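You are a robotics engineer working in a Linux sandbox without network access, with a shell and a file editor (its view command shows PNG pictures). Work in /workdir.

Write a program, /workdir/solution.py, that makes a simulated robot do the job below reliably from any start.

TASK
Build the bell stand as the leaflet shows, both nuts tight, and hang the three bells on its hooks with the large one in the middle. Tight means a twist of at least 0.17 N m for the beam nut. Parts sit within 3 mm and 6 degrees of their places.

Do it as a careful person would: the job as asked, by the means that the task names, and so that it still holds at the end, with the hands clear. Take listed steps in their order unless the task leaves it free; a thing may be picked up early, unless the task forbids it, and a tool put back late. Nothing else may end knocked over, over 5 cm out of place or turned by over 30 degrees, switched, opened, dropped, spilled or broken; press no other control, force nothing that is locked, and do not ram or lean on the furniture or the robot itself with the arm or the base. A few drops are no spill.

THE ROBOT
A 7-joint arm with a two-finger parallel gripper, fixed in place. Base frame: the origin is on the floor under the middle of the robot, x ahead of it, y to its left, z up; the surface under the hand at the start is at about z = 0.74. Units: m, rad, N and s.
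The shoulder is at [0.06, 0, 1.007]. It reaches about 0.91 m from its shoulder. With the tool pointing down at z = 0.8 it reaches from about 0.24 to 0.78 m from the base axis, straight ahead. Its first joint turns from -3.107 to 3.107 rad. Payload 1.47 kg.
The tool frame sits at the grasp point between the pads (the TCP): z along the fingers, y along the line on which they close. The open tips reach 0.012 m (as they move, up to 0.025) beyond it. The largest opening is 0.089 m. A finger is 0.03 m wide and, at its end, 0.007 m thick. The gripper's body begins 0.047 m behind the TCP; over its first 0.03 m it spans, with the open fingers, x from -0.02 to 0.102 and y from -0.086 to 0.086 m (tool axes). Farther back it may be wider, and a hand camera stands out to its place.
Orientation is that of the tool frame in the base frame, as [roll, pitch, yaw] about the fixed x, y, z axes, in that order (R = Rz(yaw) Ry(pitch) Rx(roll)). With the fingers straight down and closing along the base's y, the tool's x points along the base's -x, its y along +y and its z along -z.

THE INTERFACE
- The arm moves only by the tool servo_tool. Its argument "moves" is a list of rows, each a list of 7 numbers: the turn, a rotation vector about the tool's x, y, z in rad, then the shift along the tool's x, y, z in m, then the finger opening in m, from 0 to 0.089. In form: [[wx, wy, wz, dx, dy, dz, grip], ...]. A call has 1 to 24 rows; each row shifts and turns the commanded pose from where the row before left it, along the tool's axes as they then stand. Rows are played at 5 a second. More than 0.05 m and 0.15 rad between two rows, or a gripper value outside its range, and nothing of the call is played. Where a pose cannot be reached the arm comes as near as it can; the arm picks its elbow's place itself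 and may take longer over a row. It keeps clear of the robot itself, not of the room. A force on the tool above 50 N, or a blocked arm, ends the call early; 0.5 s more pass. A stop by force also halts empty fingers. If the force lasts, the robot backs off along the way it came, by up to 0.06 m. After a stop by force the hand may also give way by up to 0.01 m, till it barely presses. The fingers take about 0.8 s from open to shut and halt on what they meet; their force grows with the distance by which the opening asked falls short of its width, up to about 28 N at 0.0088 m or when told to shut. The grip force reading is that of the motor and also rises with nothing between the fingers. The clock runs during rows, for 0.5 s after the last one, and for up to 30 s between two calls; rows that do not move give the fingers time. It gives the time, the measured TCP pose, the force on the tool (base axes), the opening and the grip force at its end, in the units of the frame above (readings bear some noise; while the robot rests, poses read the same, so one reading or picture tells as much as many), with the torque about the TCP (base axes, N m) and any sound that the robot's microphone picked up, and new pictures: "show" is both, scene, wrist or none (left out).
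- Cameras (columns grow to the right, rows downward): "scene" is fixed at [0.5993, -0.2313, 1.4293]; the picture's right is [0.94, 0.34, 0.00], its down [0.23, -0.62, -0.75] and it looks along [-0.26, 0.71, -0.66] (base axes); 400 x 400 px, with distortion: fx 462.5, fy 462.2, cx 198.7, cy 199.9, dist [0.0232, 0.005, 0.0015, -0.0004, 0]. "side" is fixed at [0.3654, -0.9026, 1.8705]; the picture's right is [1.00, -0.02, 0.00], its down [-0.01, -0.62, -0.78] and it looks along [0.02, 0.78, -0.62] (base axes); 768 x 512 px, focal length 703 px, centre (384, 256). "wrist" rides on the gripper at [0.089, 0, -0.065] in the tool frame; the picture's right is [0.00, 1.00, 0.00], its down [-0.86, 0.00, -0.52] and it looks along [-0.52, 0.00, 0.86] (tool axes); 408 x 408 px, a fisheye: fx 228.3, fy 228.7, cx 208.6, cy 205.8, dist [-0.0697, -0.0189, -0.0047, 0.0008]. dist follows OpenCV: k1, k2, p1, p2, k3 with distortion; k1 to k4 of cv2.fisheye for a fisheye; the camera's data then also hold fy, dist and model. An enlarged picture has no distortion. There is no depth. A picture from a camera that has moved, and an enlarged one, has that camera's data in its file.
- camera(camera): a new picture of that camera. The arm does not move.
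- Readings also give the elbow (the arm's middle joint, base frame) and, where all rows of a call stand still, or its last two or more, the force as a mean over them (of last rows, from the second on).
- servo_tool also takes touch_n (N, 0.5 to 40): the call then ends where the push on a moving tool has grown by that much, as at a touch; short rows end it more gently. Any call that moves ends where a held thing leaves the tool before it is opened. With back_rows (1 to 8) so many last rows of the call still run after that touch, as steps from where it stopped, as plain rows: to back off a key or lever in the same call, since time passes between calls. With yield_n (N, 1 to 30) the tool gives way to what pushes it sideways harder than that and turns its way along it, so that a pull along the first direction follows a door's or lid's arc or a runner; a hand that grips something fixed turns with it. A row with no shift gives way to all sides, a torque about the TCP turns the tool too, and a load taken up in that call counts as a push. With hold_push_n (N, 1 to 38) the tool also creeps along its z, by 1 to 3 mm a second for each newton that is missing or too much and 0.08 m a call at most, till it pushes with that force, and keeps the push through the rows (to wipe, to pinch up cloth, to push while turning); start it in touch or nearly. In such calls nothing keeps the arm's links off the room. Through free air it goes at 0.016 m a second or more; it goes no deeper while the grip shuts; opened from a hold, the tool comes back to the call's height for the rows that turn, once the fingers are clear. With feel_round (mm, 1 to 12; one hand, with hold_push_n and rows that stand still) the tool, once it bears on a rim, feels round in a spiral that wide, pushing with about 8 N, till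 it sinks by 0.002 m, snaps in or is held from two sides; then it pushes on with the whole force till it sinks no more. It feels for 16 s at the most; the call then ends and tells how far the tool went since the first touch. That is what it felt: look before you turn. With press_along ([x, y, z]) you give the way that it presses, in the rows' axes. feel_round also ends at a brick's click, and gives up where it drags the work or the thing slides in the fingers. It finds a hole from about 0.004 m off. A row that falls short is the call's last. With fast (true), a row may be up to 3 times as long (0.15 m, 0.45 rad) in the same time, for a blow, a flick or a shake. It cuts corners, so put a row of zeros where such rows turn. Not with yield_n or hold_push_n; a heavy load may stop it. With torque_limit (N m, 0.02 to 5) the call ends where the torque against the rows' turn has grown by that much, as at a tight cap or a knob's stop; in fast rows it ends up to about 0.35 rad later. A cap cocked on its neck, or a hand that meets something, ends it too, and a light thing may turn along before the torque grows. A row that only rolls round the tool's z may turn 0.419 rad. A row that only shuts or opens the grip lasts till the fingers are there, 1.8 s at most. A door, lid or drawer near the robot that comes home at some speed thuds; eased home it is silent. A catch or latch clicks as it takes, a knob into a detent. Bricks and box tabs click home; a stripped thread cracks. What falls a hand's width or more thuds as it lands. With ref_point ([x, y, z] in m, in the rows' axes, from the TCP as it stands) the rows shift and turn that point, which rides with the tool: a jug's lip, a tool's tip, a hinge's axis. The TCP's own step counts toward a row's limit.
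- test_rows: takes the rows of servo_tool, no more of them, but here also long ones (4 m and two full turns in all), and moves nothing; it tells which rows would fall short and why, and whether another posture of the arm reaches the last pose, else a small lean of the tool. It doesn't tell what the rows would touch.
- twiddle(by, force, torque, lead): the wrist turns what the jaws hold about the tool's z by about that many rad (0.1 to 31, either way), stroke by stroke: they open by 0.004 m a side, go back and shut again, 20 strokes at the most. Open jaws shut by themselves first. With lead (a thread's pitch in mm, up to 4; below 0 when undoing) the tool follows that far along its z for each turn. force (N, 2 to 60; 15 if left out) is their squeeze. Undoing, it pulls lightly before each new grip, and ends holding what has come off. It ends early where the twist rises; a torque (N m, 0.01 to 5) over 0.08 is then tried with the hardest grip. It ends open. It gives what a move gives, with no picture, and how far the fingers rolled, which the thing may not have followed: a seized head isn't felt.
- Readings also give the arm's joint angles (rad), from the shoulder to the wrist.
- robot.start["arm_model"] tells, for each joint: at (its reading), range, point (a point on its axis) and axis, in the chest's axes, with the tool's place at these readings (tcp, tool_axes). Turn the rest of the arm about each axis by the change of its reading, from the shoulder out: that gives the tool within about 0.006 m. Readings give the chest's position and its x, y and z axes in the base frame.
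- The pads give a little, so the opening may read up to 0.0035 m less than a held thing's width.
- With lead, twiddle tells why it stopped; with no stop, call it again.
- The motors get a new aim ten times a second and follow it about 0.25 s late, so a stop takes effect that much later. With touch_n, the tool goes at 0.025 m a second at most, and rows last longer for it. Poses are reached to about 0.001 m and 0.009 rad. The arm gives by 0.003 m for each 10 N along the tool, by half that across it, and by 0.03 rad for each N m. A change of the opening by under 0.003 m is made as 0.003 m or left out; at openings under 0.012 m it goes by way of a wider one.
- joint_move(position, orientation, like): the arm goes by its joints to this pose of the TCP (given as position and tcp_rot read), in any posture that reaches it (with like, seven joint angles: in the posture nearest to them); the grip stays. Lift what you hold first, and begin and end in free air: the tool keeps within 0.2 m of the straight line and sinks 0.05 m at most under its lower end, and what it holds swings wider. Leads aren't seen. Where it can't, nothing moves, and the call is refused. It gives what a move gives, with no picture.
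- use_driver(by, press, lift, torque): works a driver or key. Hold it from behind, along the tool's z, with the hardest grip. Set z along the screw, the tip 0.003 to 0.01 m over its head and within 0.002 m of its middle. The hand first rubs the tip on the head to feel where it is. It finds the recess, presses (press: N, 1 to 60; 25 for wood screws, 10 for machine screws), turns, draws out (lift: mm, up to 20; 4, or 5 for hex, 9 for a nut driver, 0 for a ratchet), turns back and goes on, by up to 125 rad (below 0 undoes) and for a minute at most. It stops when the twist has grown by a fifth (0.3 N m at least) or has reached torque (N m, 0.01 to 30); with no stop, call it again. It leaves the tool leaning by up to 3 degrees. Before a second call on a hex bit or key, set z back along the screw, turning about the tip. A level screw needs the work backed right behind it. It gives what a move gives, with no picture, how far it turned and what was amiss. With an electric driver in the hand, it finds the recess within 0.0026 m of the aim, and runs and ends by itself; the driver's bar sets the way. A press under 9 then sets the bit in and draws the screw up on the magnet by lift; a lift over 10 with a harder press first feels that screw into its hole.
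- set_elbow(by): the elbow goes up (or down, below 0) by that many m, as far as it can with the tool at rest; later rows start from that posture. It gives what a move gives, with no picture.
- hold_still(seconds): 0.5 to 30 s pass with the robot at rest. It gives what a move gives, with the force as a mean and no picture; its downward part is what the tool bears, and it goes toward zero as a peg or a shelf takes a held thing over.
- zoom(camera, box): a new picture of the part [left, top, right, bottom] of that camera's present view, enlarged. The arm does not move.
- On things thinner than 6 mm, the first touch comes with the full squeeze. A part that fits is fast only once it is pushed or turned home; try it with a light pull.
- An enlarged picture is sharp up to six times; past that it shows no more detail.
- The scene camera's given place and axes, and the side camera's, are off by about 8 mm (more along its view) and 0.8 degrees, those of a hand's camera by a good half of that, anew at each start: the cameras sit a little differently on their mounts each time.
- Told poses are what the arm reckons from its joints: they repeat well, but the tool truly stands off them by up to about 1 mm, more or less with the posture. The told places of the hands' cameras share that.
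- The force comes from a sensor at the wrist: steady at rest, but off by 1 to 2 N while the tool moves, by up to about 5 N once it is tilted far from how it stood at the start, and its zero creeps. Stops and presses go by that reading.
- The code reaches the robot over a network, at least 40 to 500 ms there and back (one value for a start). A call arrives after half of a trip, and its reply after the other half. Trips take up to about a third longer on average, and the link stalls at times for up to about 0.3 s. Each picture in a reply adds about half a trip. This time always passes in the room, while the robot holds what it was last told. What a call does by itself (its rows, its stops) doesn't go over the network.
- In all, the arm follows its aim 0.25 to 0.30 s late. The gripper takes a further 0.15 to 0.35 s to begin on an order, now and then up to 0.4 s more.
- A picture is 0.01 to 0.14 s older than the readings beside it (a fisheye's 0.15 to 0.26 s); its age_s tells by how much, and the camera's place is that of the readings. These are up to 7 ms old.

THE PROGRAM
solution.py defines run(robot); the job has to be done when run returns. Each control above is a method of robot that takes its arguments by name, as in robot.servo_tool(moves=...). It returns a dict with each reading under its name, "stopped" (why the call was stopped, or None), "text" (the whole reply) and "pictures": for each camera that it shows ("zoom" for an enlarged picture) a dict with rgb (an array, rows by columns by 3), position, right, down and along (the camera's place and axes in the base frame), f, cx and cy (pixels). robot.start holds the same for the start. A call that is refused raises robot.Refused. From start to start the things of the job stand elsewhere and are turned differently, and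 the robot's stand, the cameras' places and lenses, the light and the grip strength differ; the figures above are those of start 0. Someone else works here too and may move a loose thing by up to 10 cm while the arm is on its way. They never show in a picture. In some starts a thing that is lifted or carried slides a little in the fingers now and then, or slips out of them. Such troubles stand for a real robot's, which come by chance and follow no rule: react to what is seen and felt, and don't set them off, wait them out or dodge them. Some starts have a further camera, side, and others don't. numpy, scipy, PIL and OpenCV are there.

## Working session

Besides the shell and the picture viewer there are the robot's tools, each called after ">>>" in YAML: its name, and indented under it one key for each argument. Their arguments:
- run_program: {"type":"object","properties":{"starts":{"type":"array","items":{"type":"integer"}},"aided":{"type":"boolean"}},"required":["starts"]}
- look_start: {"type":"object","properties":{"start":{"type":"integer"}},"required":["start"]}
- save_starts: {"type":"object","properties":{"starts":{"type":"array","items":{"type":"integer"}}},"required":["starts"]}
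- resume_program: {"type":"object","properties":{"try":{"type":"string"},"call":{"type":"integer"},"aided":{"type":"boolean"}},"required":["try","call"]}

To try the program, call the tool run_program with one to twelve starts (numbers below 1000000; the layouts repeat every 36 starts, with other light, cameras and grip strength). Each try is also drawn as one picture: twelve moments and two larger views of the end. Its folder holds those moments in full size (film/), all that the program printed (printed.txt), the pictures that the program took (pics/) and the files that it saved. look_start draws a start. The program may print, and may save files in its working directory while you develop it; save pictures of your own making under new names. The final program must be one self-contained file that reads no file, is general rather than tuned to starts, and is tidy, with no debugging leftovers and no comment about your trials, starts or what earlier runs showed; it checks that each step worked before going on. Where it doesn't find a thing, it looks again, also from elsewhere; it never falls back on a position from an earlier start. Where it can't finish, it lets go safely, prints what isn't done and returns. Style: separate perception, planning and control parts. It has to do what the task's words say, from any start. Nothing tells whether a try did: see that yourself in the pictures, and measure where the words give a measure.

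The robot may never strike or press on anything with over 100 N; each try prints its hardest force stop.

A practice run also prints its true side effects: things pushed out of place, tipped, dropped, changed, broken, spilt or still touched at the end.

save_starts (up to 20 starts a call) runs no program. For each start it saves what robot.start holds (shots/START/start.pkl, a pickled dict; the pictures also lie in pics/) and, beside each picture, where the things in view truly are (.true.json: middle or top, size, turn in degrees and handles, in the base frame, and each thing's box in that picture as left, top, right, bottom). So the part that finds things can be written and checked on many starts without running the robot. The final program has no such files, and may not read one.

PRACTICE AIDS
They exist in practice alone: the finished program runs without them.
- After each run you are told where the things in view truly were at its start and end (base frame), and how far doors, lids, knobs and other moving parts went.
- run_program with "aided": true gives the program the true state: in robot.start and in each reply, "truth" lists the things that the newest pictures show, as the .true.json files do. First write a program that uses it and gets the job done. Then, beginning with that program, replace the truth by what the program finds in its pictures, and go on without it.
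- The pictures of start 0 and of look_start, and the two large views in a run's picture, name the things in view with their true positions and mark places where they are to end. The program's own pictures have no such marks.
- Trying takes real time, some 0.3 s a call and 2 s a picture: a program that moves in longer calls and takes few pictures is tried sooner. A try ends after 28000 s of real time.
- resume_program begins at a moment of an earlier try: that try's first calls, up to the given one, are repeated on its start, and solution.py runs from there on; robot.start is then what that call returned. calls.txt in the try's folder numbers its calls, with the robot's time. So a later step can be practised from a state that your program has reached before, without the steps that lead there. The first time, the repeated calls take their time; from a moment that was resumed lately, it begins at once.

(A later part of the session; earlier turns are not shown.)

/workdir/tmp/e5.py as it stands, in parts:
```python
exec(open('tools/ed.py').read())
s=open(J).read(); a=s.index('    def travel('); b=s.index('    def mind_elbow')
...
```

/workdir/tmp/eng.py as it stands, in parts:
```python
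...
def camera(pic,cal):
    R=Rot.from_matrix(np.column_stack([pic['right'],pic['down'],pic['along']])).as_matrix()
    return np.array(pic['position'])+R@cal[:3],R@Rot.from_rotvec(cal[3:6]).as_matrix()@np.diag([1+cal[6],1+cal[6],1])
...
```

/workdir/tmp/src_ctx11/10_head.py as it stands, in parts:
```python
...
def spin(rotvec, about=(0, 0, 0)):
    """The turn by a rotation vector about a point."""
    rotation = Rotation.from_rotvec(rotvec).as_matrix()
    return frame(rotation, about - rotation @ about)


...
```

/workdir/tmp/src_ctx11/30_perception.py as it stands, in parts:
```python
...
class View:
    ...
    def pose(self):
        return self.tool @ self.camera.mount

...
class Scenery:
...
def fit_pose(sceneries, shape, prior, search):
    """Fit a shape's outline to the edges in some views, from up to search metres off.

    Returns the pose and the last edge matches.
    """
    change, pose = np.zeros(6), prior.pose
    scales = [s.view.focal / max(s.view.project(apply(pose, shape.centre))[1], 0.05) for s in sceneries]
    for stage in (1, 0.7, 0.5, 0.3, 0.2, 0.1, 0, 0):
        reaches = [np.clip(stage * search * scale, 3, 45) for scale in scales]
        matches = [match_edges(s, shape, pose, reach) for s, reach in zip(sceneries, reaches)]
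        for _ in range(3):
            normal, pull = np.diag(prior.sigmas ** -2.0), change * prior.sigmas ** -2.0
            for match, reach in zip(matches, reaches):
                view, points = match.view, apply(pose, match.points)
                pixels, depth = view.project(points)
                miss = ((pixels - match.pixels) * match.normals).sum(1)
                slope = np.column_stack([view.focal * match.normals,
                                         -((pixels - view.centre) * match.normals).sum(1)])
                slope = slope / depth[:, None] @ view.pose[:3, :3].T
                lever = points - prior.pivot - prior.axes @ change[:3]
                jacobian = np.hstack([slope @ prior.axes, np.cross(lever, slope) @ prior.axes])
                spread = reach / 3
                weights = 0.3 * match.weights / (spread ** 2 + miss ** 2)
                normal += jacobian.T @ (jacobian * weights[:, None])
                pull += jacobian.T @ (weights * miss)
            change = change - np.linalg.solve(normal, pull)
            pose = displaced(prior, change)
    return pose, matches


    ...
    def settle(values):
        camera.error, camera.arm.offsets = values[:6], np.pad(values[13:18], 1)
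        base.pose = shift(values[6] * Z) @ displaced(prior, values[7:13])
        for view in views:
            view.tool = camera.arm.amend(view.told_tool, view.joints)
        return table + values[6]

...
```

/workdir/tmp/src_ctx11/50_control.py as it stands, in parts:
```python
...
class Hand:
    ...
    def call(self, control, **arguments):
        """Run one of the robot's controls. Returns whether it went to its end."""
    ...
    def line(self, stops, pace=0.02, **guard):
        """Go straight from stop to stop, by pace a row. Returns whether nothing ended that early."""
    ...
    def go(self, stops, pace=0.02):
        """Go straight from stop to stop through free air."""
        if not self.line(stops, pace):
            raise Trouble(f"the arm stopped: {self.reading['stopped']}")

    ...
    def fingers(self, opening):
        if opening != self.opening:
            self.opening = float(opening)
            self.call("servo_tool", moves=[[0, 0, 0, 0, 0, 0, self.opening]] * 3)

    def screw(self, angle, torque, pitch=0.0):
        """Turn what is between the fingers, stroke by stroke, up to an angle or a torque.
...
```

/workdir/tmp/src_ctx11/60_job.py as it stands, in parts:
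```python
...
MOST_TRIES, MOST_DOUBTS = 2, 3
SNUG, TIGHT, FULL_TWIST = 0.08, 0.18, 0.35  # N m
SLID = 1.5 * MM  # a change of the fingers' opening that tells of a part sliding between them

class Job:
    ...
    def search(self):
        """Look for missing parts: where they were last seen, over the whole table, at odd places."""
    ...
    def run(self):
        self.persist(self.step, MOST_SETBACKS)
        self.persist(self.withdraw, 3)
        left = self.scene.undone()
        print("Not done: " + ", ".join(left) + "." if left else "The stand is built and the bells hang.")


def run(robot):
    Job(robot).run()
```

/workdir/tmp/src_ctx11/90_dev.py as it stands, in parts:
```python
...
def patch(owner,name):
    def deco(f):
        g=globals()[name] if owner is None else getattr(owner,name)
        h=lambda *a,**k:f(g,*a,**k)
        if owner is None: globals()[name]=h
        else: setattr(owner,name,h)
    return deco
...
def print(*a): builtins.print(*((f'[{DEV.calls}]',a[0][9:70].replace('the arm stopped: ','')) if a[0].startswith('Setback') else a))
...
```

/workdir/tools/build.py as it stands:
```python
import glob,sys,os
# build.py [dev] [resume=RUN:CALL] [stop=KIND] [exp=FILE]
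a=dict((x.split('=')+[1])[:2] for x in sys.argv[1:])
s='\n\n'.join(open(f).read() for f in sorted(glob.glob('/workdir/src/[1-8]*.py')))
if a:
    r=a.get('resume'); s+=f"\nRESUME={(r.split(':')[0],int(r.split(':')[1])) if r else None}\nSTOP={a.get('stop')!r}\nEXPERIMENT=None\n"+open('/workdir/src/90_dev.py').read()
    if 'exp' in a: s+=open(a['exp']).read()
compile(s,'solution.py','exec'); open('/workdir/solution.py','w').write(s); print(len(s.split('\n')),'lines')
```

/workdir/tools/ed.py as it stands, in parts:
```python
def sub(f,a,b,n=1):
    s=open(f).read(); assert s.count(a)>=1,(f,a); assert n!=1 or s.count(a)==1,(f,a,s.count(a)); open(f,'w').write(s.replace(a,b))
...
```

```bash
cd /workdir && cat > exp/tight2.py <<'EOF'
def EXPERIMENT(job):
    hand,scene=job.hand,job.scene
    def yaw():
        r=job.hand.robot.camera(camera='wrist')
        t=[t for t in r['truth'] if t['name']=='beam nut' and np.linalg.norm(np.array(t['centre'][:2])-hand.pose[:2,3])<.02]
        return t and (t[0]['yaw'],t[0]['centre'][2])
    def tw(**k):
        hand.call('twiddle',**k); hand.opening=hand.width; r=hand.reading
        builtins.print(k,r['fingers rolled'],r.get('strokes'),(r['stopped'] or '')[:70],yaw())
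    def probe(n=8):
        hand.fingers(0.0); hand.settle(); t0=np.array(hand.reading['torque']); a=hand.aim; out=[]
        for k in range(1,n+1):
            hand.line([a@spin(k*0.05*Z)],0.002); hand.call('hold_still',seconds=0.5); out.append(round(float(hand.reading['torque'][2]-t0[2]),2))
        g=hand.reading['grasp_force']; hand.fingers(0.038); hand.go([a]); builtins.print('probe',g,out,yaw())
    @patch(Hand,'screw')
    def _(g,self,angle,torque,pitch=0.0):
        if pitch:
            r=g(self,angle,torque,pitch); builtins.print('snug',r,yaw())
            for k in range(3):
                tw(by=10.0,torque=0.35,force=60.0); tw(by=0.8,torque=0.18,force=60.0)
            probe()
            tw(by=10.0,torque=0.35)
            tw(by=10.0,torque=0.25,lead=1.0)
            tw(by=10.0,torque=0.25,lead=1.0,force=60.0)
            probe()
            raise SystemExit
    job.run()
EOF
python3 tools/build.py dev resume=036_start109:312 exp=exp/tight2.py
```

```text
2830 lines
```

>>> resume_program:
  try: "036_start109"
  call: 312
  aided: true

```text
start 109: the program ran to its end; ended at 1360 s after 71 calls; force stops 0; side effects: none; picture: runs/037_start109/film.png
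truly, at the start (base frame, m): bell stand base middle [0.445, 0.173, 0.813], turned 86.0 degrees; hook beam middle [0.619, 0.503, 0.762], turned 163.0 degrees; brass pillar middle [0.692, 0.376, 0.792], turned -6.0 degrees; brass pillar middle [0.42, 0.557, 0.792], turned 134.0 degrees; small bell middle [0.374, -0.014, 0.77], turned -167.0 degrees; large bell middle [0.59, -0.251, 0.775], turned -84.0 degrees; small bell middle [0.458, -0.081, 0.77], turned 26.0 degrees; beam nut middle [0.36, 0.174, 0.752], turned 140.0 degrees; beam nut middle [0.373, 0.459, 0.752], turned -168.0 degrees; bell stand leaflet middle [0.649, 0.108, 0.873], turned -91.0 degrees
truly, at the end (base frame, m): bell stand base middle [0.445, 0.173, 0.813], turned 86.0 degrees; hook beam middle [0.428, 0.174, 0.89], turned -94.0 degrees; brass pillar middle [0.438, 0.078, 0.816], turned -39.0 degrees; brass pillar middle [0.451, 0.267, 0.816], turned 99.0 degrees; small bell middle [0.374, -0.014, 0.77], turned -167.0 degrees; large bell middle [0.59, -0.251, 0.775], turned -84.0 degrees; small bell middle [0.458, -0.081, 0.77], turned 26.0 degrees; beam nut middle [0.451, 0.268, 0.894], turned -57.0 degrees; beam nut middle [0.438, 0.078, 0.894], turned 90.0 degrees; bell stand leaflet middle [0.649, 0.108, 0.873], turned -91.0 degrees
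snug True (-22.0, 0.894)
{'by': 10.0, 'torque': 0.35, 'force': 60.0} 10.001 4  (-47.0, 0.894)
{'by': 0.8, 'torque': 0.18, 'force': 60.0} 0.803 2  (-48.0, 0.894)
{'by': 10.0, 'torque': 0.35, 'force': 60.0} 10.001 4  (-50.0, 0.894)
{'by': 0.8, 'torque': 0.18, 'force': 60.0} 0.803 2  (-50.0, 0.894)
{'by': 10.0, 'torque': 0.35, 'force': 60.0} 10.001 4  (-52.0, 0.894)
{'by': 0.8, 'torque': 0.18, 'force': 60.0} 0.017 2 the twist at the wrist rose to the torque asked for (-52.0, 0.894)
probe 21.8 [0.04, 0.05, 0.02, 0.05, 0.02, 0.08, 0.08, 0.04] (-53.0, 0.894)
{'by': 10.0, 'torque': 0.35} 10.001 4  (-54.0, 0.894)
{'by': 10.0, 'torque': 0.25, 'lead': 1.0} 8.098 7  (-56.0, 0.894)
{'by': 10.0, 'torque': 0.25, 'lead': 1.0, 'force': 60.0} 10.001 5  (-57.0, 0.894)
probe 22.4 [0.06, 0.05, 0.1, 0.07, 0.11, 0.08, 0.06, 0.07] (-57.0, 0.894)
```

```bash
cd /workdir && cat runs/031_start76/printed.txt; for d in runs/01[0-8]_*; do if grep -q twiddle $d/calls.txt 2>/dev/null; then echo "== $d"; grep -iE "twiddle|rolled|torque|yaw" $d/printed.txt | cut -c1-220 | head -40; fi; done
```

```text
snug True (-98.0, 0.894)
{'by': 3.0, 'torque': 0.35, 'force': 60.0} 3.002 3  (-111.0, 0.894)
{'by': 0.8, 'torque': 0.18, 'force': 60.0} 0.017 2 the twist at the wrist rose to the torque asked for (-111.0, 0.894)
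{'by': 3.0, 'torque': 0.35, 'force': 60.0} 3.002 2  (-113.0, 0.894)
{'by': 0.8, 'torque': 0.18, 'force': 60.0} 0.017 2 the twist at the wrist rose to the torque asked for (-113.0, 0.894)
{'by': 3.0, 'torque': 0.35, 'force': 60.0} 3.002 3  (-114.0, 0.894)
{'by': 0.8, 'torque': 0.18, 'force': 60.0} 0.017 2 the twist at the wrist rose to the torque asked for (-114.0, 0.894)
{'by': 0.8, 'torque': 0.2, 'force': 60.0} 0.0 2 the twist at the wrist rose to the torque asked for (-114.0, 0.894)
{'by': 0.8, 'torque': 0.22, 'force': 60.0} 0.279 2 the twist at the wrist rose to the torque asked for (-114.0, 0.894)
probe 23.0 [0.05, 0.02, 0.14, 0.11, -0.03, 0.07, 0.01, 0.21] (-116.0, 0.894)
{'by': 7.0, 'torque': 0.35, 'force': 60.0} 6.999 4  (-117.0, 0.894)
{'by': 7.0, 'torque': 0.35} 3.107 4 it turns too hard, or the strokes slip, at about 0.28 N m (-118.0, 0.894)
probe 22.2 [0.09, 0.15, 0.19, 0.19, 0.2, 0.25, 0.23, 0.21] (-119.0, 0.894)
== runs/012_start4
torque: [-0.12, 0.12, -0.01]
fingers rolled: 12.008
torque: [-0.1, 0.11, 0.0]
fingers rolled: 12.008
torque: [-0.13, 0.06, 0.0]
fingers rolled: 12.008
torque: [-0.16, 0.08, 0.0]
fingers rolled: 2.688
stopped: the twist at the wrist rose to the torque asked for
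== runs/013_start4
0.25 ['position: [0.5128, 0.1082, 0.9032]', 'tcp_rot: [3.134, -0.032, 0.518]', 'contact_force: [0.4, 0.9, 0.0]', 'torque: [-0.14, 0.06, 0.0]', 'fingers rolled: 0.017', 'strokes: 2', 'stopped: the twist at the wrist rose 
0.35 ['position: [0.5121, 0.1081, 0.903]', 'tcp_rot: [-3.107, 0.009, -1.482]', 'contact_force: [0.7, 0.7, 0.2]', 'torque: [-0.11, 0.1, 0.01]', 'fingers rolled: 2.007', 'strokes: 2']
0.5 ['position: [0.512, 0.1088, 0.9033]', 'tcp_rot: [-3.109, 0.002, -1.363]', 'contact_force: [0.6, 0.7, 0.1]', 'torque: [-0.1, 0.09, 0.01]', 'fingers rolled: 2.007', 'strokes: 3']
0.8 ['position: [0.5127, 0.1083, 0.9031]', 'tcp_rot: [-3.124, 0.019, -2.3]', 'contact_force: [0.5, 0.5, 0.0]', 'torque: [-0.07, 0.07, 0.01]', 'fingers rolled: 2.007', 'strokes: 2']
1.2 ['position: [0.5119, 0.1074, 0.9036]', 'tcp_rot: [-3.124, 0.01, -2.19]', 'contact_force: [0.6, 0.7, 0.1]', 'torque: [-0.1, 0.1, 0.01]', 'fingers rolled: 2.007', 'strokes: 2']
== runs/014_start4
0.04 1.466 3 the twist at the wrist rose to the torque asked for [(0.894, -79.0)]
0.06 0.017 2 the twist at the wrist rose to the torque asked for [(0.894, -86.0)]
0.08 0.017 2 the twist at the wrist rose to the torque asked for [(0.894, -90.0)]
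0.11 0.017 2 the twist at the wrist rose to the torque asked for [(0.894, -96.0)]
0.14 0.017 2 the twist at the wrist rose to the torque asked for [(0.894, -99.0)]
0.17 0.017 2 the twist at the wrist rose to the torque asked for [(0.894, -101.0)]
0.2 0.209 2 the twist at the wrist rose to the torque asked for [(0.894, -108.0)]
== runs/015_start4
rolled 15.708 None
rolled 1.501 None
rolled 0.803 None
== runs/017_start4
== runs/018_start0
```

```bash
cd /workdir && cat > tmp/tight.py <<'EOF'
import glob,re,sys
rows=[]
for d in sorted(glob.glob('runs/02[5-9]_*')+glob.glob('runs/03[0-6]_*')):
    L=open(d+'/log.txt').read().split('\n')
    g=[float(m.group(1)) for l in L if (m:=re.search(r' w 0\.02[45]\d* +([\d.]+) ',re.sub(' +',' ',l))) and float(m.group(1))>15]
    seq=''
    for l in L:
        if 'twiddle' in l and re.search("'torque': 0.1[89]",l):
            r=re.search(r'fingers rolled: ([\d.]+)',l); z=re.search(r'\} \[[-\d.]+, [-\d.]+, ([\d.]+)\]',l)
            seq+=(' OK' if 'rose' in l else ' no')+'(%s %.1f)'%(r.group(1)[:4],float(z.group(1))*1000-900)
    if g and seq: rows.append((sorted(g)[len(g)//2],d[5:],seq))
for r in sorted(rows): print(*r)
EOF
python3 tmp/tight.py; grep -n "NUT_GRIP\|\"nut\"" src/*.py | head -30
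```

```text
20.0 030_start75  OK(0.01 7.5) OK(0.01 9.1)
21.8 036_start112  OK(0.01 5.3) OK(0.01 8.8)
21.9 033_start93  OK(0.01 7.4) OK(0.01 8.0)
21.9 036_start109  OK(0.34 7.9) no(0.80 7.3) no(0.80 7.6) no(0.80 7.8) no(0.80 5.9) OK(0.27 7.5)
22.9 029_start58  no(0.80 8.6) OK(0.01 8.6) OK(0.01 4.2)
22.9 030_start76  no(0.80 3.5) no(0.80 3.0) no(0.80 3.7) no(0.80 6.2) no(0.80 4.2) OK(0.01 3.6) OK(0.01 8.2)
22.9 031_start76  OK(0.01 6.5) OK(0.01 6.2) OK(0.01 6.0)
22.9 036_start116  OK(0.26 8.2) OK(0.01 4.0)
23.8 033_start85  OK(0.01 6.0) OK(0.01 6.2)
23.9 027_start50  OK(0.01 7.1) OK(0.03 7.9)
23.9 029_start50  OK(0.03 7.6) OK(0.01 7.8)
23.9 030_start81  OK(0.48 9.2) OK(0.01 7.4)
24.8 036_start108  OK(0.03 7.8) OK(0.03 4.9)
24.9 026_start39  OK(0.64 3.9) OK(0.01 6.1)
24.9 030_start80  OK(0.01 3.9) OK(0.01 5.2)
25.9 027_start55  OK(0.01 7.7) OK(0.26 8.8)
25.9 030_start82  OK(0.01 3.8) OK(0.01 8.7)
25.9 033_start87  OK(0.01 3.9) OK(0.01 7.8)
25.9 036_start110  OK(0.01 8.1) no(0.80 7.4) OK(0.01 6.7)
26.9 029_start59  OK(0.01 7.5) OK(0.01 7.8)
26.9 036_start96  OK(0.01 6.7) OK(0.15 7.5)
27.8 030_start61  OK(0.01 9.3) OK(0.01 8.6)
27.8 036_start95  OK(0.01 8.2) no(0.80 3.4) OK(0.01 3.9)
27.9 025_start14  OK(0.01 7.4) OK(0.15 6.2)
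27.9 025_start15  OK(0.01 5.4) no(0.80 3.4) OK(0.01 2.8)
27.9 025_start16  OK(0.03 6.0) no(0.80 5.8) OK(0.01 4.4)
27.9 025_start18  OK(0.0 7.2) OK(0.29 3.9)
27.9 025_start9  OK(0.33 6.1) OK(0.01 6.8)
27.9 026_start37  OK(0.15 10.2) OK(0.01 10.2)
27.9 026_start38  OK(0.01 4.6) OK(0.01 4.3)
27.9 026_start40  OK(0.01 7.3) OK(0.01 8.6)
27.9 026_start41  OK(0.48 4.6) OK(0.01 4.8)
27.9 026_start42  OK(0.01 6.5) OK(0.0 6.7)
27.9 026_start43  OK(0.01 8.2) OK(0.01 8.7)
27.9 026_start44  OK(0.19 6.8) OK(0.0 7.3)
27.9 026_start45  OK(0.24 6.1) OK(0.59 7.3)
27.9 026_start47  OK(0.26 7.2) OK(0.01 8.9)
27.9 027_start25  OK(0.01 7.0) OK(0.01 4.7)
27.9 027_start37  OK(0.01 6.4) OK(0.01 3.5)
27.9 027_start48  OK(0.01 4.0) OK(0.01 4.4)
27.9 027_start49  OK(0.01 9.1) OK(0.01 5.0)
27.9 027_start51  OK(0.01 4.6) OK(0.33 7.9)
27.9 027_start52  OK(0.01 6.1) OK(0.01 8.4)
27.9 027_start54  OK(0.34 7.7) OK(0.22 6.5)
27.9 029_start14  OK(0.01 8.3) OK(0.01 4.2)
27.9 029_start38  OK(0.01 3.8) OK(0.01 4.3)
27.9 029_start60  OK(0.01 8.4) OK(0.01 6.9)
27.9 030_start72  OK(0.01 9.0) OK(0.01 8.7)
27.9 030_start73  OK(0.01 7.2) OK(0.01 4.1)
27.9 030_start74  OK(0.01 6.3) OK(0.01 8.1)
27.9 030_start77  OK(0.19 5.9) OK(0.0 7.9)
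27.9 030_start78  OK(0.01 7.9) OK(0.03 6.9)
27.9 033_start83  OK(0.01 6.0) OK(0.01 6.2)
27.9 033_start84  OK(0.01 3.8) OK(0.01 9.7)
27.9 033_start88  OK(0.01 6.1) OK(0.15 8.1)
27.9 033_start90  OK(0.01 6.2) OK(0.01 7.6)
27.9 033_start91  OK(0.01 7.3) OK(0.01 9.1)
27.9 033_start92  OK(0.24 6.4) OK(0.01 5.9)
27.9 033_start94  OK(0.01 3.4) OK(0.0 5.1)
27.9 036_start111  OK(0.41 3.9) OK(0.0 6.6)
27.9 036_start113  OK(0.03 4.8) OK(0.27 8.1)
27.9 036_start114  OK(0.01 8.1) OK(0.0 10.0)
27.9 036_start115  OK(0.01 3.8) OK(0.17 6.9)
27.9 036_start97  no(0.80 6.7) OK(0.01 7.7) no(0.80 7.1) OK(0.01 7.1)
28.0 025_start25  OK(0.01 7.1) OK(0.01 5.0)
28.0 025_start8  OK(0.01 4.0) OK(0.22 4.6)
28.0 026_start36  OK(0.01 12.4) OK(0.01 9.9)
28.0 026_start46  OK(0.01 6.6) OK(0.01 9.2)
28.0 027_start53  OK(0.01 6.7) OK(0.01 8.8)
28.0 027_start56  OK(0.01 7.0) no(0.80 7.3) OK(0.0 7.4)
28.0 027_start57  OK(0.01 7.5) OK(0.01 8.4)
28.0 030_start79  OK(0.01 9.8) OK(0.12 8.4)
28.0 033_start86  OK(0.01 8.8) OK(0.01 10.7)
28.0 033_start89  OK(0.12 6.5) OK(0.01 7.3)
src/20_models.py:13:KIT = {"base": 1, "pillar": 2, "beam": 1, "nut": 2, "small bell": 2, "large bell": 1}
src/20_models.py:138:    "nut": Shape(lathe([(9, 0), (9, 3), (12.5, 5.3), (12.3, 17), (8.9, 20.4), (4.3, 23.9)]),
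src/20_models.py:339:         [Seat("first nut", "nut", -ROD_OFFSET), Seat("second nut", "nut", ROD_OFFSET)],
src/20_models.py:343:               "nut": BLOCK_TOP + PILLAR_HEIGHT + BEAM_HEIGHT}
src/20_models.py:387:        return [part for part in self.stand() if part.kind == "nut" and not part.tight]
src/20_models.py:437:        if kind == "nut" and self.first("beam") in self.stand():
src/20_models.py:451:        if seat.kind == "nut":
src/30_perception.py:281:    rise, turn = 3 * MM if part.kind == "nut" else 1 * MM, 1e-4 if part.shape.turned else 0.01
src/30_perception.py:283:    poses = [part.pose] + [shift(k * THREAD * Z) @ seat for k in (0, 1) if part.kind == "nut"]
src/30_perception.py:744:        if part.kind == "nut" and not part.upright:  # end on, it looks much the same either way round
src/40_planning.py:14:SAFE_TIP = {"pillar": 0, "beam": 36, "nut": 12, "small bell": 24, "large bell": 24}
src/40_planning.py:16:NUT_GRIP = shift((fingertip(25 * MM) + 2.5 * MM) * Z) @ spin(np.pi * Y)  # upright, on the tool's axis
src/40_planning.py:138:    elif kind == "nut":
src/40_planning.py:140:            yield hand_pose(part.pose[:3, 3], bearing) @ shift(-NUT_GRIP[:3, 3]), 25 * MM, 0, False
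src/40_planning.py:176:          "beam": [(-22, 3, 5)], "nut": [(0, 11, 25)],
src/40_planning.py:198:    if part.kind == "nut":
src/40_planning.py:355:        suits = {"nut": coaxial, "pillar": from_above, "beam": by_crest}.get(part.kind, True)
src/40_planning.py:358:        turns = np.arange(0, 360, 15 if part.kind in ("pillar", "nut") else 180) * DEG
src/60_job.py:283:        part.pose = shift(THREAD * (part.kind == "nut") * Z) @ self.move.goal
src/60_job.py:370:            if part.kind == "nut" and short < THREAD + 4.5 * MM and self.start_thread():
src/60_job.py:372:            if part.kind != "nut" and short < (4 if attempt else 2) * MM:
src/60_job.py:424:        tool = shift([*nut.pose[:2, 3], seat_height + gap + 2 * MM] - (tool @ NUT_GRIP)[:3, 3]) @ tool
```

```bash
cd /workdir && grep -l -i "crack" runs/*/log.txt | head; cat > tmp/e1.py <<'EOF'
exec(open('tools/ed.py').read())
sub(J,'''SNUG, TIGHT, FULL_TWIST = 0.08, 0.18, 0.35  # N m
''','''SNUG, FULL_TWIST = 0.08, 0.35  # N m
PROOF_TWISTS = (0.21, 0.2, 0.19, 0.18, 0.18)  # N m; a weak grip passes a lower one, but after more strokes
''')
sub(J,'''            for _ in range(3):
                hand.screw(10.0, FULL_TWIST)
                if firm := hand.screw(0.8, TIGHT):
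''','''            for proof in PROOF_TWISTS:
                hand.screw(10.0, FULL_TWIST)
                if firm := hand.screw(0.8, proof):
''')
EOF
python3 tmp/e1.py; cat src/10_head.py src/20_models.py
```

```text
"""Build the brass bell stand and hang its three bells.

The program has five parts:
  models      the shapes of the parts, the leaflet and the hand, and the arm's kinematics
  perception  finds the parts in the hand camera's pictures and calibrates camera and arm
  planning    chooses grasps, places and paths that are in reach and clear
  control     moves the arm and the fingers
  job         the leaflet's steps, each checked before the next one begins

Poses are 4 x 4 matrices in the base frame. Units are m, rad and N unless marked as mm.
"""
import contextlib
import functools
import itertools
from collections import deque, namedtuple

import cv2
import numpy as np
from scipy.ndimage import maximum_filter1d
from scipy.optimize import least_squares
from scipy.spatial import ConvexHull, cKDTree
from scipy.spatial.transform import Rotation

MM = 1e-3
DEG = np.pi / 180
X, Y, Z = np.eye(3)


class Trouble(Exception):
    """A step did not work out; it may be tried again."""


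class NoWay(Trouble):
    """The arm cannot get to a pose; nothing has moved."""


class NotFound(Trouble):
    """A whole search was in vain."""


def frame(rotation=None, origin=(0, 0, 0)):
    pose = np.eye(4)
    if rotation is not None:
        pose[:3, :3] = rotation
    pose[:3, 3] = origin
    return pose


def shift(offset):
    return frame(None, offset)


def spin(rotvec, about=(0, 0, 0)):
    """The turn by a rotation vector about a point."""
    rotation = Rotation.from_rotvec(rotvec).as_matrix()
    return frame(rotation, about - rotation @ about)


def inverse(pose):
    return frame(pose[:3, :3].T, -pose[:3, :3].T @ pose[:3, 3])


def apply(pose, points):
    return np.asarray(points) @ pose[:3, :3].T + pose[:3, 3]


def unit(vector):
    return vector / np.linalg.norm(vector)


def heading(angle):
    return np.array([np.cos(angle), np.sin(angle), 0.0])


def azimuth(vector):
    return np.arctan2(vector[1], vector[0])


def wrap(angle):
    return (angle + np.pi) % (2 * np.pi) - np.pi


def angle_between(a, b):
    return np.arctan2(np.linalg.norm(np.cross(a, b)), a @ b)


def turn_between(a, b):
    """The rotation vector, in base axes, that turns pose a's axes into pose b's."""
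    return Rotation.from_matrix(b[:3, :3] @ a[:3, :3].T).as_rotvec()


def tipped(pose, tip):
    """A pose turned about its origin till its z is so far from the vertical."""
    hinge = unit(np.cross(Z, pose[:3, 2]) + 1e-9 * X)
    return spin((tip - angle_between(Z, pose[:3, 2])) * hinge, pose[:3, 3]) @ pose


def near(a, b, distance, angle):
    return (np.linalg.norm(b[:3, 3] - a[:3, 3]) < distance
            and np.linalg.norm(turn_between(a, b)) < angle)


def blend(a, b, share):
    """The pose so far along the straight way from a to b."""
    origin = a[:3, 3]
    return shift(share * (b[:3, 3] - origin)) @ spin(share * turn_between(a, b), origin) @ a


def straight_way(stops, pace, turn):
    """Poses on straight ways from stop to stop, no more than pace and turn apart."""
    yield stops[0]
    for a, b in zip(stops, stops[1:]):
        count = int(max(np.linalg.norm(b[:3, 3] - a[:3, 3]) / pace,
                        np.linalg.norm(turn_between(a, b)) / turn)) + 1
        for k in range(1, count + 1):
            yield blend(a, b, k / count)


def hand_pose(point, bearing, lean=0.0):
    """The tool at a point, fingers down, its x on a bearing, the fingers then leant toward that."""
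    ahead = heading(bearing)
    return frame(np.column_stack([ahead, np.cross(-Z, ahead), -Z]), point) @ spin(lean * Y)
# ======================================================================================
# Models
# ======================================================================================

ROD_OFFSET, ROD_TOP, PLATE_TOP, BLOCK_TOP = 95 * MM, 146 * MM, 12 * MM, 24 * MM
PLATE_HALVES = np.array([118, 39]) * MM
PILLAR_HEIGHT, BEAM_HEIGHT = 104 * MM, 10 * MM
HOOK_SPACING = 55 * MM
THREAD, PITCH = 6.3 * MM, 1 * MM  # how far a nut runs down its rod, and how far in a turn
RING_RADIUS, WIRE_RADIUS = 10.9 * MM, 2 * MM
RING_HEIGHT = {"small bell": 47.3 * MM, "large bell": 57.9 * MM}
BELLS = tuple(RING_HEIGHT)
KIT = {"base": 1, "pillar": 2, "beam": 1, "nut": 2, "small bell": 2, "large bell": 1}


def lathe(profile, x=0.0, sides=32):
    """Convex slices of a turned part with a (radius, height) profile."""
    a = np.linspace(0, 2 * np.pi, sides, endpoint=False)
    rings = [np.column_stack([x + r * np.cos(a), r * np.sin(a), np.full(sides, z)])
             for r, z in profile]
    return [np.vstack(pair) for pair in zip(rings, rings[1:])]


def slab(half_x, half_y, corner, bottom, top, x=0.0):
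    """A flat bar with rounded corners."""
    a = np.linspace(0, np.pi / 2, 6)
    arc = np.column_stack([half_x - corner * (1 - np.cos(a)), half_y - corner * (1 - np.sin(a))])
    rim = np.vstack([arc * signs for signs in itertools.product((1, -1), repeat=2)]) + (x, 0)
    return [np.vstack([np.column_stack([rim, np.full(len(rim), z)]) for z in (bottom, top)])]


def wire(path, side, closed=False):
    """Round wire along a path that lies square to the direction side."""
    path = np.array(path, float)
    along = np.roll(path, -1, 0) - np.roll(path, 1, 0) if closed else np.gradient(path, axis=0)
    a = np.linspace(0, 2 * np.pi, 14, endpoint=False)[:, None]
    rings = [p + WIRE_RADIUS / MM * (np.cos(a) * side + np.sin(a) * np.cross(unit(d), side))
             for p, d in zip(path, along)]
    return [np.vstack(pair) for pair in zip(rings, rings[1:] + (rings[:1] if closed else []))]


def ball(centre, radius, count=60):
    k = np.arange(count) + 0.5
    z, a = 1 - 2 * k / count, k * np.pi * (3 - 5 ** 0.5)
    r = np.sqrt(1 - z * z)
    return [centre + radius * np.column_stack([r * np.cos(a), r * np.sin(a), z])]


def crest(outline):
    """A piece of the beam's crest with an (x, z) outline."""
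    return [np.array([(x, y, z) for x, z in outline for y in (-2.1, 2.1)])]


def base_pieces():
    """Of the plate only the top is modelled: its dark sides do not show against the table."""
    pieces = slab(*PLATE_HALVES / MM, 10, PLATE_TOP / MM - 0.2, PLATE_TOP / MM)
    pieces += lathe([(28, 12), (28, 13.5), (4, 20)])
    for x in (-ROD_OFFSET / MM, ROD_OFFSET / MM):
        pieces += slab(14, 14, 0.5, PLATE_TOP / MM, BLOCK_TOP / MM, x)
        pieces += lathe([(2.9, z) for z in np.linspace(24, 144.5, 5)] + [(1.8, 146)], x, 16)
    return pieces


def beam_pieces():
    pieces = [piece for x in (-73, 0, 73) for piece in slab(37, 8.9, 6.2, 0, 9.7, x)]
    pieces += slab(80, 8.9, 0.1, 0, 9.7) + crest([(-7.2, 34.3), (7.2, 34.3), (0, 43.9)])
    a = np.linspace(0, np.pi, 13)
    for x, z, r in [(0, 21, 15), (22, 12.9, 11), (38, 12.5, 8.3), (49.7, 11.5, 6.7)]:
        for centre in {x, -x}:
            arc = list(zip(centre + r * np.cos(a), z + r * np.sin(a)))
            pieces += crest(arc + [(centre - r, 9.7), (centre + r, 9.7)])
    hook = [(-9, 6.5), (-23.2, 2.9), (-31, 2.8), (-35.7, 5.7), (-38.5, 7.9)]
    for x in (-HOOK_SPACING / MM, 0, HOOK_SPACING / MM):
        pieces += wire([(x, y, z) for y, z in hook], X) + ball(np.array([x, *hook[-1]]), 2.7)
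    return pieces


def bell(profile, kind):
    a = np.linspace(0, 2 * np.pi, 24, endpoint=False)
    ring = RING_RADIUS * np.column_stack([np.cos(a), 0 * a, np.sin(a)]) + RING_HEIGHT[kind] * Z
    rests = [(0, 0, 180, 15), (106, 90, 360, 15), (105, 45, 360, 15), (105, -45, 360, 15),
             (100, 0, 360, 15)]
    leans = [(tip, 45, 360, 20) for tip in (20, 45, 80, 125)]
    return Shape(lathe(profile), rests, leans, wire(ring / MM, Y, closed=True))


def surface_points(pieces, spacing=3.5 * MM):
    """Evenly spread points on a set of convex pieces."""
    points = []
    for piece in pieces:
        triangles = piece[ConvexHull(piece).simplices]
        steps = np.ceil(np.linalg.norm(np.ptp(triangles, axis=1), axis=1) / spacing).astype(int)
        for n in np.unique(steps):
            mix = np.array([(i, j, n - i - j) for i in range(n + 1) for j in range(n + 1 - i)]) / n
            points.append((mix @ triangles[steps == n]).reshape(-1, 3))
    points = np.vstack(points)
    outermost_first = points[np.argsort(-np.linalg.norm(points - points.mean(0), axis=1))]
    cells = np.round(outermost_first / spacing).astype(int)
    return outermost_first[np.unique(cells, axis=0, return_index=True)[1]]


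class Shape:
    """A part as a union of convex pieces (in mm), with z up when it stands.

    rests lists the ways it can lie on a table: (tip angle about y, roll about its own z
    before that, the turn about the vertical after which it looks the same, search step);
    leans are those in which it needs a prop. The pieces of its head also show in front of its
    body. Flat upright sides mirror the dark table: those below the height skirt are left out
    of the pieces, and the rim of those that end at the height faint is not looked for.
    """

    def __init__(self, body, rests, leans=(), head=(), skirt=-1.0, faint=-1.0, points=None):
        pieces = self.pieces = [*body, *head]
        self.vertices, self.skirt, self.faint = np.vstack(pieces) * MM, skirt, faint
        ends = np.cumsum([0] + [len(piece) for piece in pieces])
        self.spans, self.head_start = list(zip(ends, ends[1:])), ends[len(body)]
        self.points = surface_points([piece * MM for piece in pieces]) if points is None else points
        self.centre = (self.vertices.min(0) + self.vertices.max(0)) / 2
        self.radius = np.linalg.norm(self.vertices - self.centre, axis=1).max()
        self.turned, self.tips = rests[0][2] == 1, [rest[0] * DEG for rest in rests]
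        self.rests, self.leans = (list(self.poses(ways)) for ways in (rests, leans))

    def poses(self, ways):
        for tip, roll, period, step in ways:
            pose = spin(tip * DEG * Y) @ spin(roll * DEG * Z)
            drop = apply(pose, self.vertices)[:, 2].min() if tip else 0.0
            pose = shift(-apply(pose, self.centre) * (1, 1, 0) - drop * Z) @ pose
            yield from (spin(a * DEG * Z) @ pose for a in range(0, period, step))


SHAPES = {
    "base": Shape(base_pieces(), [(0, 0, 180, 4)], skirt=PLATE_TOP + 0.1 * MM),
    "beam": Shape(beam_pieces(), [(0, 0, 360, 4), (90, -90, 360, 5), (138, 90, 360, 5)], faint=0.0),
    "pillar": Shape(lathe([(13.5, 0), (13.5, 5), (9, 9), (9.5, 11), (6.8, 15), (10.4, 24),
                           (10.4, 54), (6.7, 84.5), (8.9, 90), (6.4, 93.3), (9.5, 99.6), (9.5, 104)]),
                    [(0, 0, 1, 1), (92.3, 0, 360, 8)],
                    [(14, 0, 360, 45), (28, 0, 360, 20), (50, 0, 360, 12), (72, 0, 360, 10)]),
    "nut": Shape(lathe([(9, 0), (9, 3), (12.5, 5.3), (12.3, 17), (8.9, 20.4), (4.3, 23.9)]),
                 [(0, 0, 1, 1), (92, 0, 360, 12), (123, 0, 360, 12), (57, 0, 360, 15)],
                 [(28, 0, 360, 30), (150, 0, 360, 30)],
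                 lathe([(4.3, 23.9), (4.8, 28.3), (0.5, 34)])),
    "small bell": bell([(20, 0), (20, 3), (16, 6.5), (13.2, 26.3), (11.6, 31), (10.3, 32.8),
                        (5, 35.5)], "small bell"),
    "large bell": bell([(26, 0), (26, 3), (21.3, 8.5), (17.2, 34.1), (14.9, 41), (13, 43.2),
                        (6, 46.1)], "large bell"),
}


class Part:
    """One thing of the kit: loose, held, or in its seat on the stand."""

    def __init__(self, kind, pose, shape=None, members=None):
        self.kind, self.pose, self.shape = kind, pose, shape or SHAPES[kind]
        self.members = members or [self]
        self.seat, self.tight = None, False
        self.examined = False  # whether its pose comes from several sides at once
        self.corrections = 0  # how often it has been turned in its seat

    @property
    def centre(self):
        return apply(self.pose, self.shape.centre)

    @property
    def points(self):
        return apply(self.pose, self.shape.points)

    @property
    def tip(self):
        return angle_between(Z, self.pose[:3, 2])

    @property
    def upright(self):
        return self.tip < 20 * DEG

    @property
    def lies_plainly(self):
        """Whether it stands, or lies on its side in the usual way."""
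        return min(abs(self.tip - tip) for tip in self.shape.tips[:2]) < 5 * DEG

    @property
    def bottom(self):
        """The height at which it rests."""
        return self.pose[2, 3] if self.tip < 2 * DEG else apply(self.pose, self.shape.vertices)[:, 2].min()


class Solid:
    """A convex body, as the planes of its faces."""

    def __init__(self, corners):
        planes = np.unique(ConvexHull(corners).equations.round(6), axis=0)
        self.normals, self.offsets = planes[:, :3], planes[:, 3]

    def distance(self, points):
        """A lower bound of each point's distance from the body."""
        return (points @ self.normals.T + self.offsets).max(-1)

    def hides(self, eye, points):
        """Whether the body is in the line of sight from the eye to each point."""
        start, rate = self.normals @ eye + self.offsets, (points - eye) @ self.normals.T
        with np.errstate(divide="ignore", invalid="ignore"):
            crossing = -start / rate
        enter = np.where(rate < 0, crossing, 0).max(1).clip(0)
        leave = np.where(rate >= 0, crossing, 1).min(1).clip(None, 1)
        return enter < leave


LEAFLET_WIDTH, LEAFLET_DEPTH, LEAFLET_HEIGHT, LEAFLET_LEAN = 0.42, 0.193, 0.265, 0.14


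def leaflet_solid(pose, margin=0.0):
    """The propped-up leaflet. Its frame is at the middle of its front edge, x toward the back."""
    side = [(-margin, 0), (LEAFLET_LEAN - margin, LEAFLET_HEIGHT + margin),
            (LEAFLET_DEPTH + margin, LEAFLET_HEIGHT + margin), (LEAFLET_DEPTH + margin, 0)]
    half = LEAFLET_WIDTH / 2 + margin
    return Solid(apply(pose, [(x, y, z) for x, z in side for y in (-half, half)]))


OPEN = 0.089


def fingertip(opening):
    """How far the fingers reach beyond the TCP; their links swing as they close."""
    return np.sqrt(0.055 ** 2 - (0.0355 - (OPEN - opening) / 2) ** 2) - 0.030


def hand_boxes(opening):
    """Boxes round the hand in the tool frame, as (box, low or high corner, axis)."""
    tip, y = fingertip(opening) / MM, opening / 2 / MM
    finger = [[(-15, y, tip - 37), (15, y + 7, tip)],
              [(-15, y + 2, tip - 37), (15, y + 12.5, tip - 10)],
              [(-16, y + 3, tip - 50), (16, y + 22, tip - 32)],
              [(-16, y + 3, tip - 68), (16, y + 36, tip - 46)],
              [(-8, 30, -88), (8, min(y + 50, 87), tip - 55)]]
    other = [[(x0, -y1, z0), (x1, -y0, z1)] for (x0, y0, z0), (x1, y1, z1) in finger]
    body = [[(-25, -52, -85), (25, 52, -47)], [(-38, -52, -155), (38, 52, -85)],
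            [(-56, -18, -120), (-30, 18, -68)]]
    camera = [[(30, -7, -125), (75, 7, -80)], [(64, -18, -98), (112, 18, -50)]]
    return np.array(finger + other + body + camera) * MM


def box_corners(boxes):
    return np.stack([boxes[:, pick, (0, 1, 2)] for pick in itertools.product((0, 1), repeat=3)], 1)


@functools.lru_cache(None)
def hand_points(opening):
    """Points over the hand, with the corners of the fingertips first."""
    corners = box_corners(hand_boxes(opening))
    return np.vstack([corners[0], corners[5], *corners, surface_points(corners, 15 * MM)])


class Arm:
    """The arm's kinematics.

    Postures are planned well within the limits, with the elbow up; on the far left it swings
    away from the robot's mast.
    """

    LOW = np.array([-2.4, -0.85, -0.1, 0.6, -2.4, -1.2, -2.85])
    HIGH = np.array([1.7, 1.7, 0.6, 3.08, 2.4, 2.5, 2.85])
    EASY_LOW = np.array([-2.0, -0.3, -0.1, 0.95, -1.6, -0.8, -2.1])
    EASY_HIGH = np.array([1.7, 1.4, 0.4, 2.6, 1.6, 2.1, 2.1])

    def __init__(self, start):
        model = start["arm_model"]
        chest = frame(np.array(start["chest axes"]).T, start["chest position"])
        self.rest, self.points = np.array(model["at"]), apply(chest, model["point"])
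        self.axes = np.array([unit(chest[:3, :3] @ axis) for axis in model["axis"]])
        axes = Rotation.from_matrix(np.array(model["tool_axes"]).T).as_matrix()
        self.tool = chest @ frame(axes, model["tcp"])
        self.shoulder = self.points[0]
        self.offsets = np.zeros(7)  # how far the joints truly stand off their readings
        self.home = self.solve([hand_pose(self.shoulder + (0.42, 0, 0.12), 0)])[0][0]

    def forward(self, joints):
        """For each row of joint angles the tool's pose, and the joints' points and axes."""
        moved = np.tile(np.eye(4), (len(joints), 1, 1))
        step, points, axes = moved.copy(), [], []
        for point, axis, angles in zip(self.points, self.axes, (joints - self.rest).T):
            points.append(moved[:, :3, :3] @ point + moved[:, :3, 3])
            axes.append(moved[:, :3, :3] @ axis)
            step[:, :3, :3] = Rotation.from_rotvec(np.outer(angles, axis)).as_matrix()
            step[:, :3, 3] = point - step[:, :3, :3] @ point
            moved = moved @ step
        return moved @ self.tool, np.stack(points, 1), np.stack(axes, 1)

    def amend(self, tool, joints, sign=1):
        """The true pose for a told one near a posture; with sign -1, the told for a true one."""
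        told, true = self.forward(np.array([joints, joints + sign * self.offsets]))[0]
        return frame(true[:3, :3] @ told[:3, :3].T @ tool[:3, :3], (tool + true - told)[:3, 3])

    def solve(self, tools):
        """For each tool pose a posture and its strain, which is infinite where there is none."""
        tools = np.asarray(tools).reshape(-1, 4, 4)
        wrists = tools[:, :3, 3] - 0.22 * tools[:, :3, 2] - self.shoulder
        joints = np.tile([0, 0.1, 0, 1.7, 0, 1.1, 0], (len(tools), 1))
        joints[:, 0] = np.arctan2(wrists[:, 1], wrists[:, 0])
        joints[:, 2] = np.maximum(joints[:, 0] - 1.35, 0)
        joints[:, 6] = wrap(joints[:, 0] - np.arctan2(tools[:, 1, 0] + tools[:, 0, 1],
                                                      tools[:, 0, 0] - tools[:, 1, 1]))
        strain = np.full(len(tools), np.inf)
        active = np.flatnonzero(np.linalg.norm(wrists, axis=1) < 0.76)
        for _ in range(22):
            if not len(active):
                break
            now, points, axes = self.forward(joints[active])
            turn = Rotation.from_matrix(tools[active, :3, :3] @ now[:, :3, :3].swapaxes(1, 2))
            miss = np.hstack([tools[active, :3, 3] - now[:, :3, 3], 0.3 * turn.as_rotvec()])
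            slopes = np.dstack([np.cross(axes, now[:, None, :3, 3] - points), 0.3 * axes])
            slopes[:, 2] = 0
            normal = slopes.swapaxes(1, 2) @ slopes + 1e-4 * np.eye(6)
            step = (slopes @ np.linalg.solve(normal, miss[..., None]))[..., 0]
            joints[active] += step / np.maximum(np.abs(step).max(1, keepdims=True) / 0.4, 1)
            done = np.linalg.norm(miss, axis=1) < 0.2 * MM
            if done.any():
                strain[active[done]] = 1e-3 / np.linalg.eigvalsh(normal[done])[:, 0]
            active = active[~done]
        joints[:, 6] = wrap(joints[:, 6])
        within = ((joints > self.LOW) & (joints < self.HIGH)).all(1) & (strain < 3)
        strain += 3 * np.maximum(self.EASY_LOW - joints, joints - self.EASY_HIGH).clip(0).sum(1)
        return joints, np.where(within, strain, np.inf)

    def home_near(self, joints):
        """A posture high over the table, on the bearing and with about the roll of another."""
        return np.array([joints[0], self.home[1], joints[2], *self.home[3:6], np.clip(joints[6], -2.4, 2.4)])

    def links(self, joints):
        """Centres and radii of spheres round the forearm and the wrist."""
        tools, points, _ = self.forward(joints)
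        elbow, wrist, flange = points[:, 3], points[:, 5], points[:, 6]
        centres = [elbow + share * (wrist - elbow) for share in (0.2, 0.4, 0.6, 0.8, 1)]
        centres += [flange + depth * tools[:, :3, 2] for depth in (-0.09, -0.05, -0.01)]
        return np.stack(centres, 1), np.array([0.08, 0.075, 0.07, 0.075, 0.08, 0.058, 0.052, 0.046])


Seat = namedtuple("Seat", "name kind x")
STEPS = [[Seat("first pillar", "pillar", -ROD_OFFSET), Seat("second pillar", "pillar", ROD_OFFSET)],
         [Seat("beam", "beam", 0.0)],
         [Seat("first nut", "nut", -ROD_OFFSET), Seat("second nut", "nut", ROD_OFFSET)],
         [Seat("large bell", "large bell", 0.0), Seat("first small bell", "small bell", -HOOK_SPACING),
          Seat("second small bell", "small bell", HOOK_SPACING)]]
SEAT_HEIGHT = {"pillar": BLOCK_TOP, "beam": BLOCK_TOP + PILLAR_HEIGHT,
               "nut": BLOCK_TOP + PILLAR_HEIGHT + BEAM_HEIGHT}
RING_PATH = np.array([(0, -88, 8), (0, -37, 8), (0, -27, 3), (0, -27, -3.5)]) * MM  # beam's frame


class Scene:
    """What is known of the table and of the things on it and in the hand."""

    def __init__(self):
        self.table = 0.74
        self.leaflet = self.wall = None  # their poses
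        self.ground = None  # a Solid over that part of the table where things have stood
        self.parts = []
        self.held = self.grip = None  # the part in the hand, and its pose in the tool frame
        self.last_seen = {}  # for a kind, where one of it was when it went missing

    def first(self, kind):
        return next((part for part in self.parts if part.kind == kind), None)

    def in_seat(self, seat):
        return next((part for part in self.parts if part.seat == seat), None)

    def stand(self):
        return [part for part in self.parts if part.seat or part.kind == "base"]

    def loose(self):
        return [part for part in self.parts if part not in self.stand() and part is not self.held]

    def besides(self, part):
        return [other for other in self.parts if other not in part.members]

    def missing(self):
        return [kind for kind in KIT if sum(part.kind == kind for part in self.parts) < KIT[kind]]

    def lose(self, part):
        """Strike a part off the list of those whose places are known."""
        self.parts.remove(part)
        self.last_seen[part.kind] = part.centre

    def open_seats(self):
        """The empty seats of the first step that is not done."""
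        steps = ([seat for seat in step if not self.in_seat(seat)] for step in STEPS)
        return next((seats for seats in steps if seats), [])

    def slack_nuts(self):
        return [part for part in self.stand() if part.kind == "nut" and not part.tight]

    def twist(self, bell):
        """How far a hanging bell's ring is turned out of line with the beam."""
        return wrap(2 * (azimuth(bell.pose[:3, 0]) - azimuth(self.first("beam").pose[:3, 0]))) / 2

    def askew_bells(self):
        return [part for part in self.stand()
                if part.kind in BELLS and abs(self.twist(part)) > 2.5 * DEG and part.corrections < 3]

    def undone(self):
        return ([f"tightening the {nut.seat.name}" for nut in self.slack_nuts()]
                + [f"the {seat.name}" for seat in itertools.chain(*STEPS) if not self.in_seat(seat)])

    def whole_stand(self):
        """The base and all that is built on it, as one part."""
        base, members = self.first("base"), self.stand()
        placed = [(inverse(base.pose) @ part.pose, part.shape) for part in members]
        pieces = [apply(pose, piece * MM) / MM for pose, shape in placed for piece in shape.pieces]
        points = np.vstack([apply(pose, shape.points) for pose, shape in placed])
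        shape = Shape(pieces, [(0, 0, 360, 3)], skirt=base.shape.skirt, faint=SEAT_HEIGHT["beam"],
                      points=points)
        return Part("base", base.pose, shape, members)

    def move_base(self, pose):
        """Set the base's pose; what is built on it goes along."""
        change = pose @ inverse(self.first("base").pose)
        for part in self.stand():
            part.pose = change @ part.pose

    def mark_ground(self):
        corners = [(x, y * LEAFLET_WIDTH / 2, 0) for x in (0, LEAFLET_DEPTH) for y in (-1, 1)]
        points = np.vstack([apply(self.leaflet, corners)] + [part.points for part in self.parts])
        self.ground = Solid(np.vstack([points * (1, 1, 0), points * (1, 1, 0) + 2 * Z]))

    def off_plate(self, points):
        """How far points are outside the base plate's rim, seen from above."""
        return (np.abs(apply(inverse(self.first("base").pose), points)[:, :2]) - PLATE_HALVES).max(1)

    def by_plate(self, part):
        return self.off_plate(part.points).min() < 0.01

    def landing_spots(self, kind, middle, radius):
        """The points round a place on which a thing may have come to rest."""
        steps = np.arange(-radius, radius, 4 * MM)
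        spots = np.array([(x, y, self.table) for x in steps for y in steps if np.hypot(x, y) < radius])
        spots += middle * (1, 1, 0)
        spots = spots[leaflet_solid(self.leaflet).distance(spots + 0.01 * Z) > 0]
        if kind != "base":
            spots[:, 2] += PLATE_TOP * np.clip(0.5 - self.off_plate(spots) / 0.02, 0, 1)
        if kind == "nut" and self.first("beam") in self.stand():
            ledge = [(x, 0, BEAM_HEIGHT) for x in np.arange(-110, 110, 3) * MM if abs(x) > 0.06]
            spots = np.vstack([spots, apply(self.first("beam").pose, ledge)])
        return spots

    def settled(self, part):
        """A part's pose, set level and onto the table or the plate where it is nearly so."""
        level = Part(part.kind, tipped(part.pose, 0) if part.tip < 2.5 * DEG else part.pose, part.shape)
        gap = min((floor - level.bottom for floor in (self.table, self.table + PLATE_TOP)), key=abs)
        return shift(gap * Z) @ level.pose if abs(gap) < 3 * MM else level.pose

    def is_seated(self, pose, seat):
        """Whether a part at a pose is in a seat; a nut may still be high on its thread."""
        misses = apply(pose - self.seat_pose(seat), np.outer([0.5, 1.5], SHAPES[seat.kind].centre * Z))
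        if seat.kind == "nut":
            misses[:, 2] -= np.clip(misses[:, 2], 0, THREAD)
        return np.linalg.norm(misses, axis=1).max() < (6 if seat.kind in BELLS else 3.5) * MM

    def seat_pose(self, seat):
        """A part's pose in a seat, but for any turn about its own z."""
        if seat.kind in BELLS:
            ring = RING_PATH[-1] + seat.x * X
            return self.first("beam").pose @ shift(ring - RING_HEIGHT[seat.kind] * Z)
        return self.first("base").pose @ shift([seat.x, 0, SEAT_HEIGHT[seat.kind]])

    def way_in(self, seat):
        """The offsets from a seat through which its part comes in, from free air on."""
        if seat.kind in BELLS:
            return (RING_PATH - RING_PATH[-1]) @ self.first("beam").pose[:3, :3].T
        return np.outer([ROD_TOP - SEAT_HEIGHT[seat.kind] + 22 * MM, 0], Z)
```

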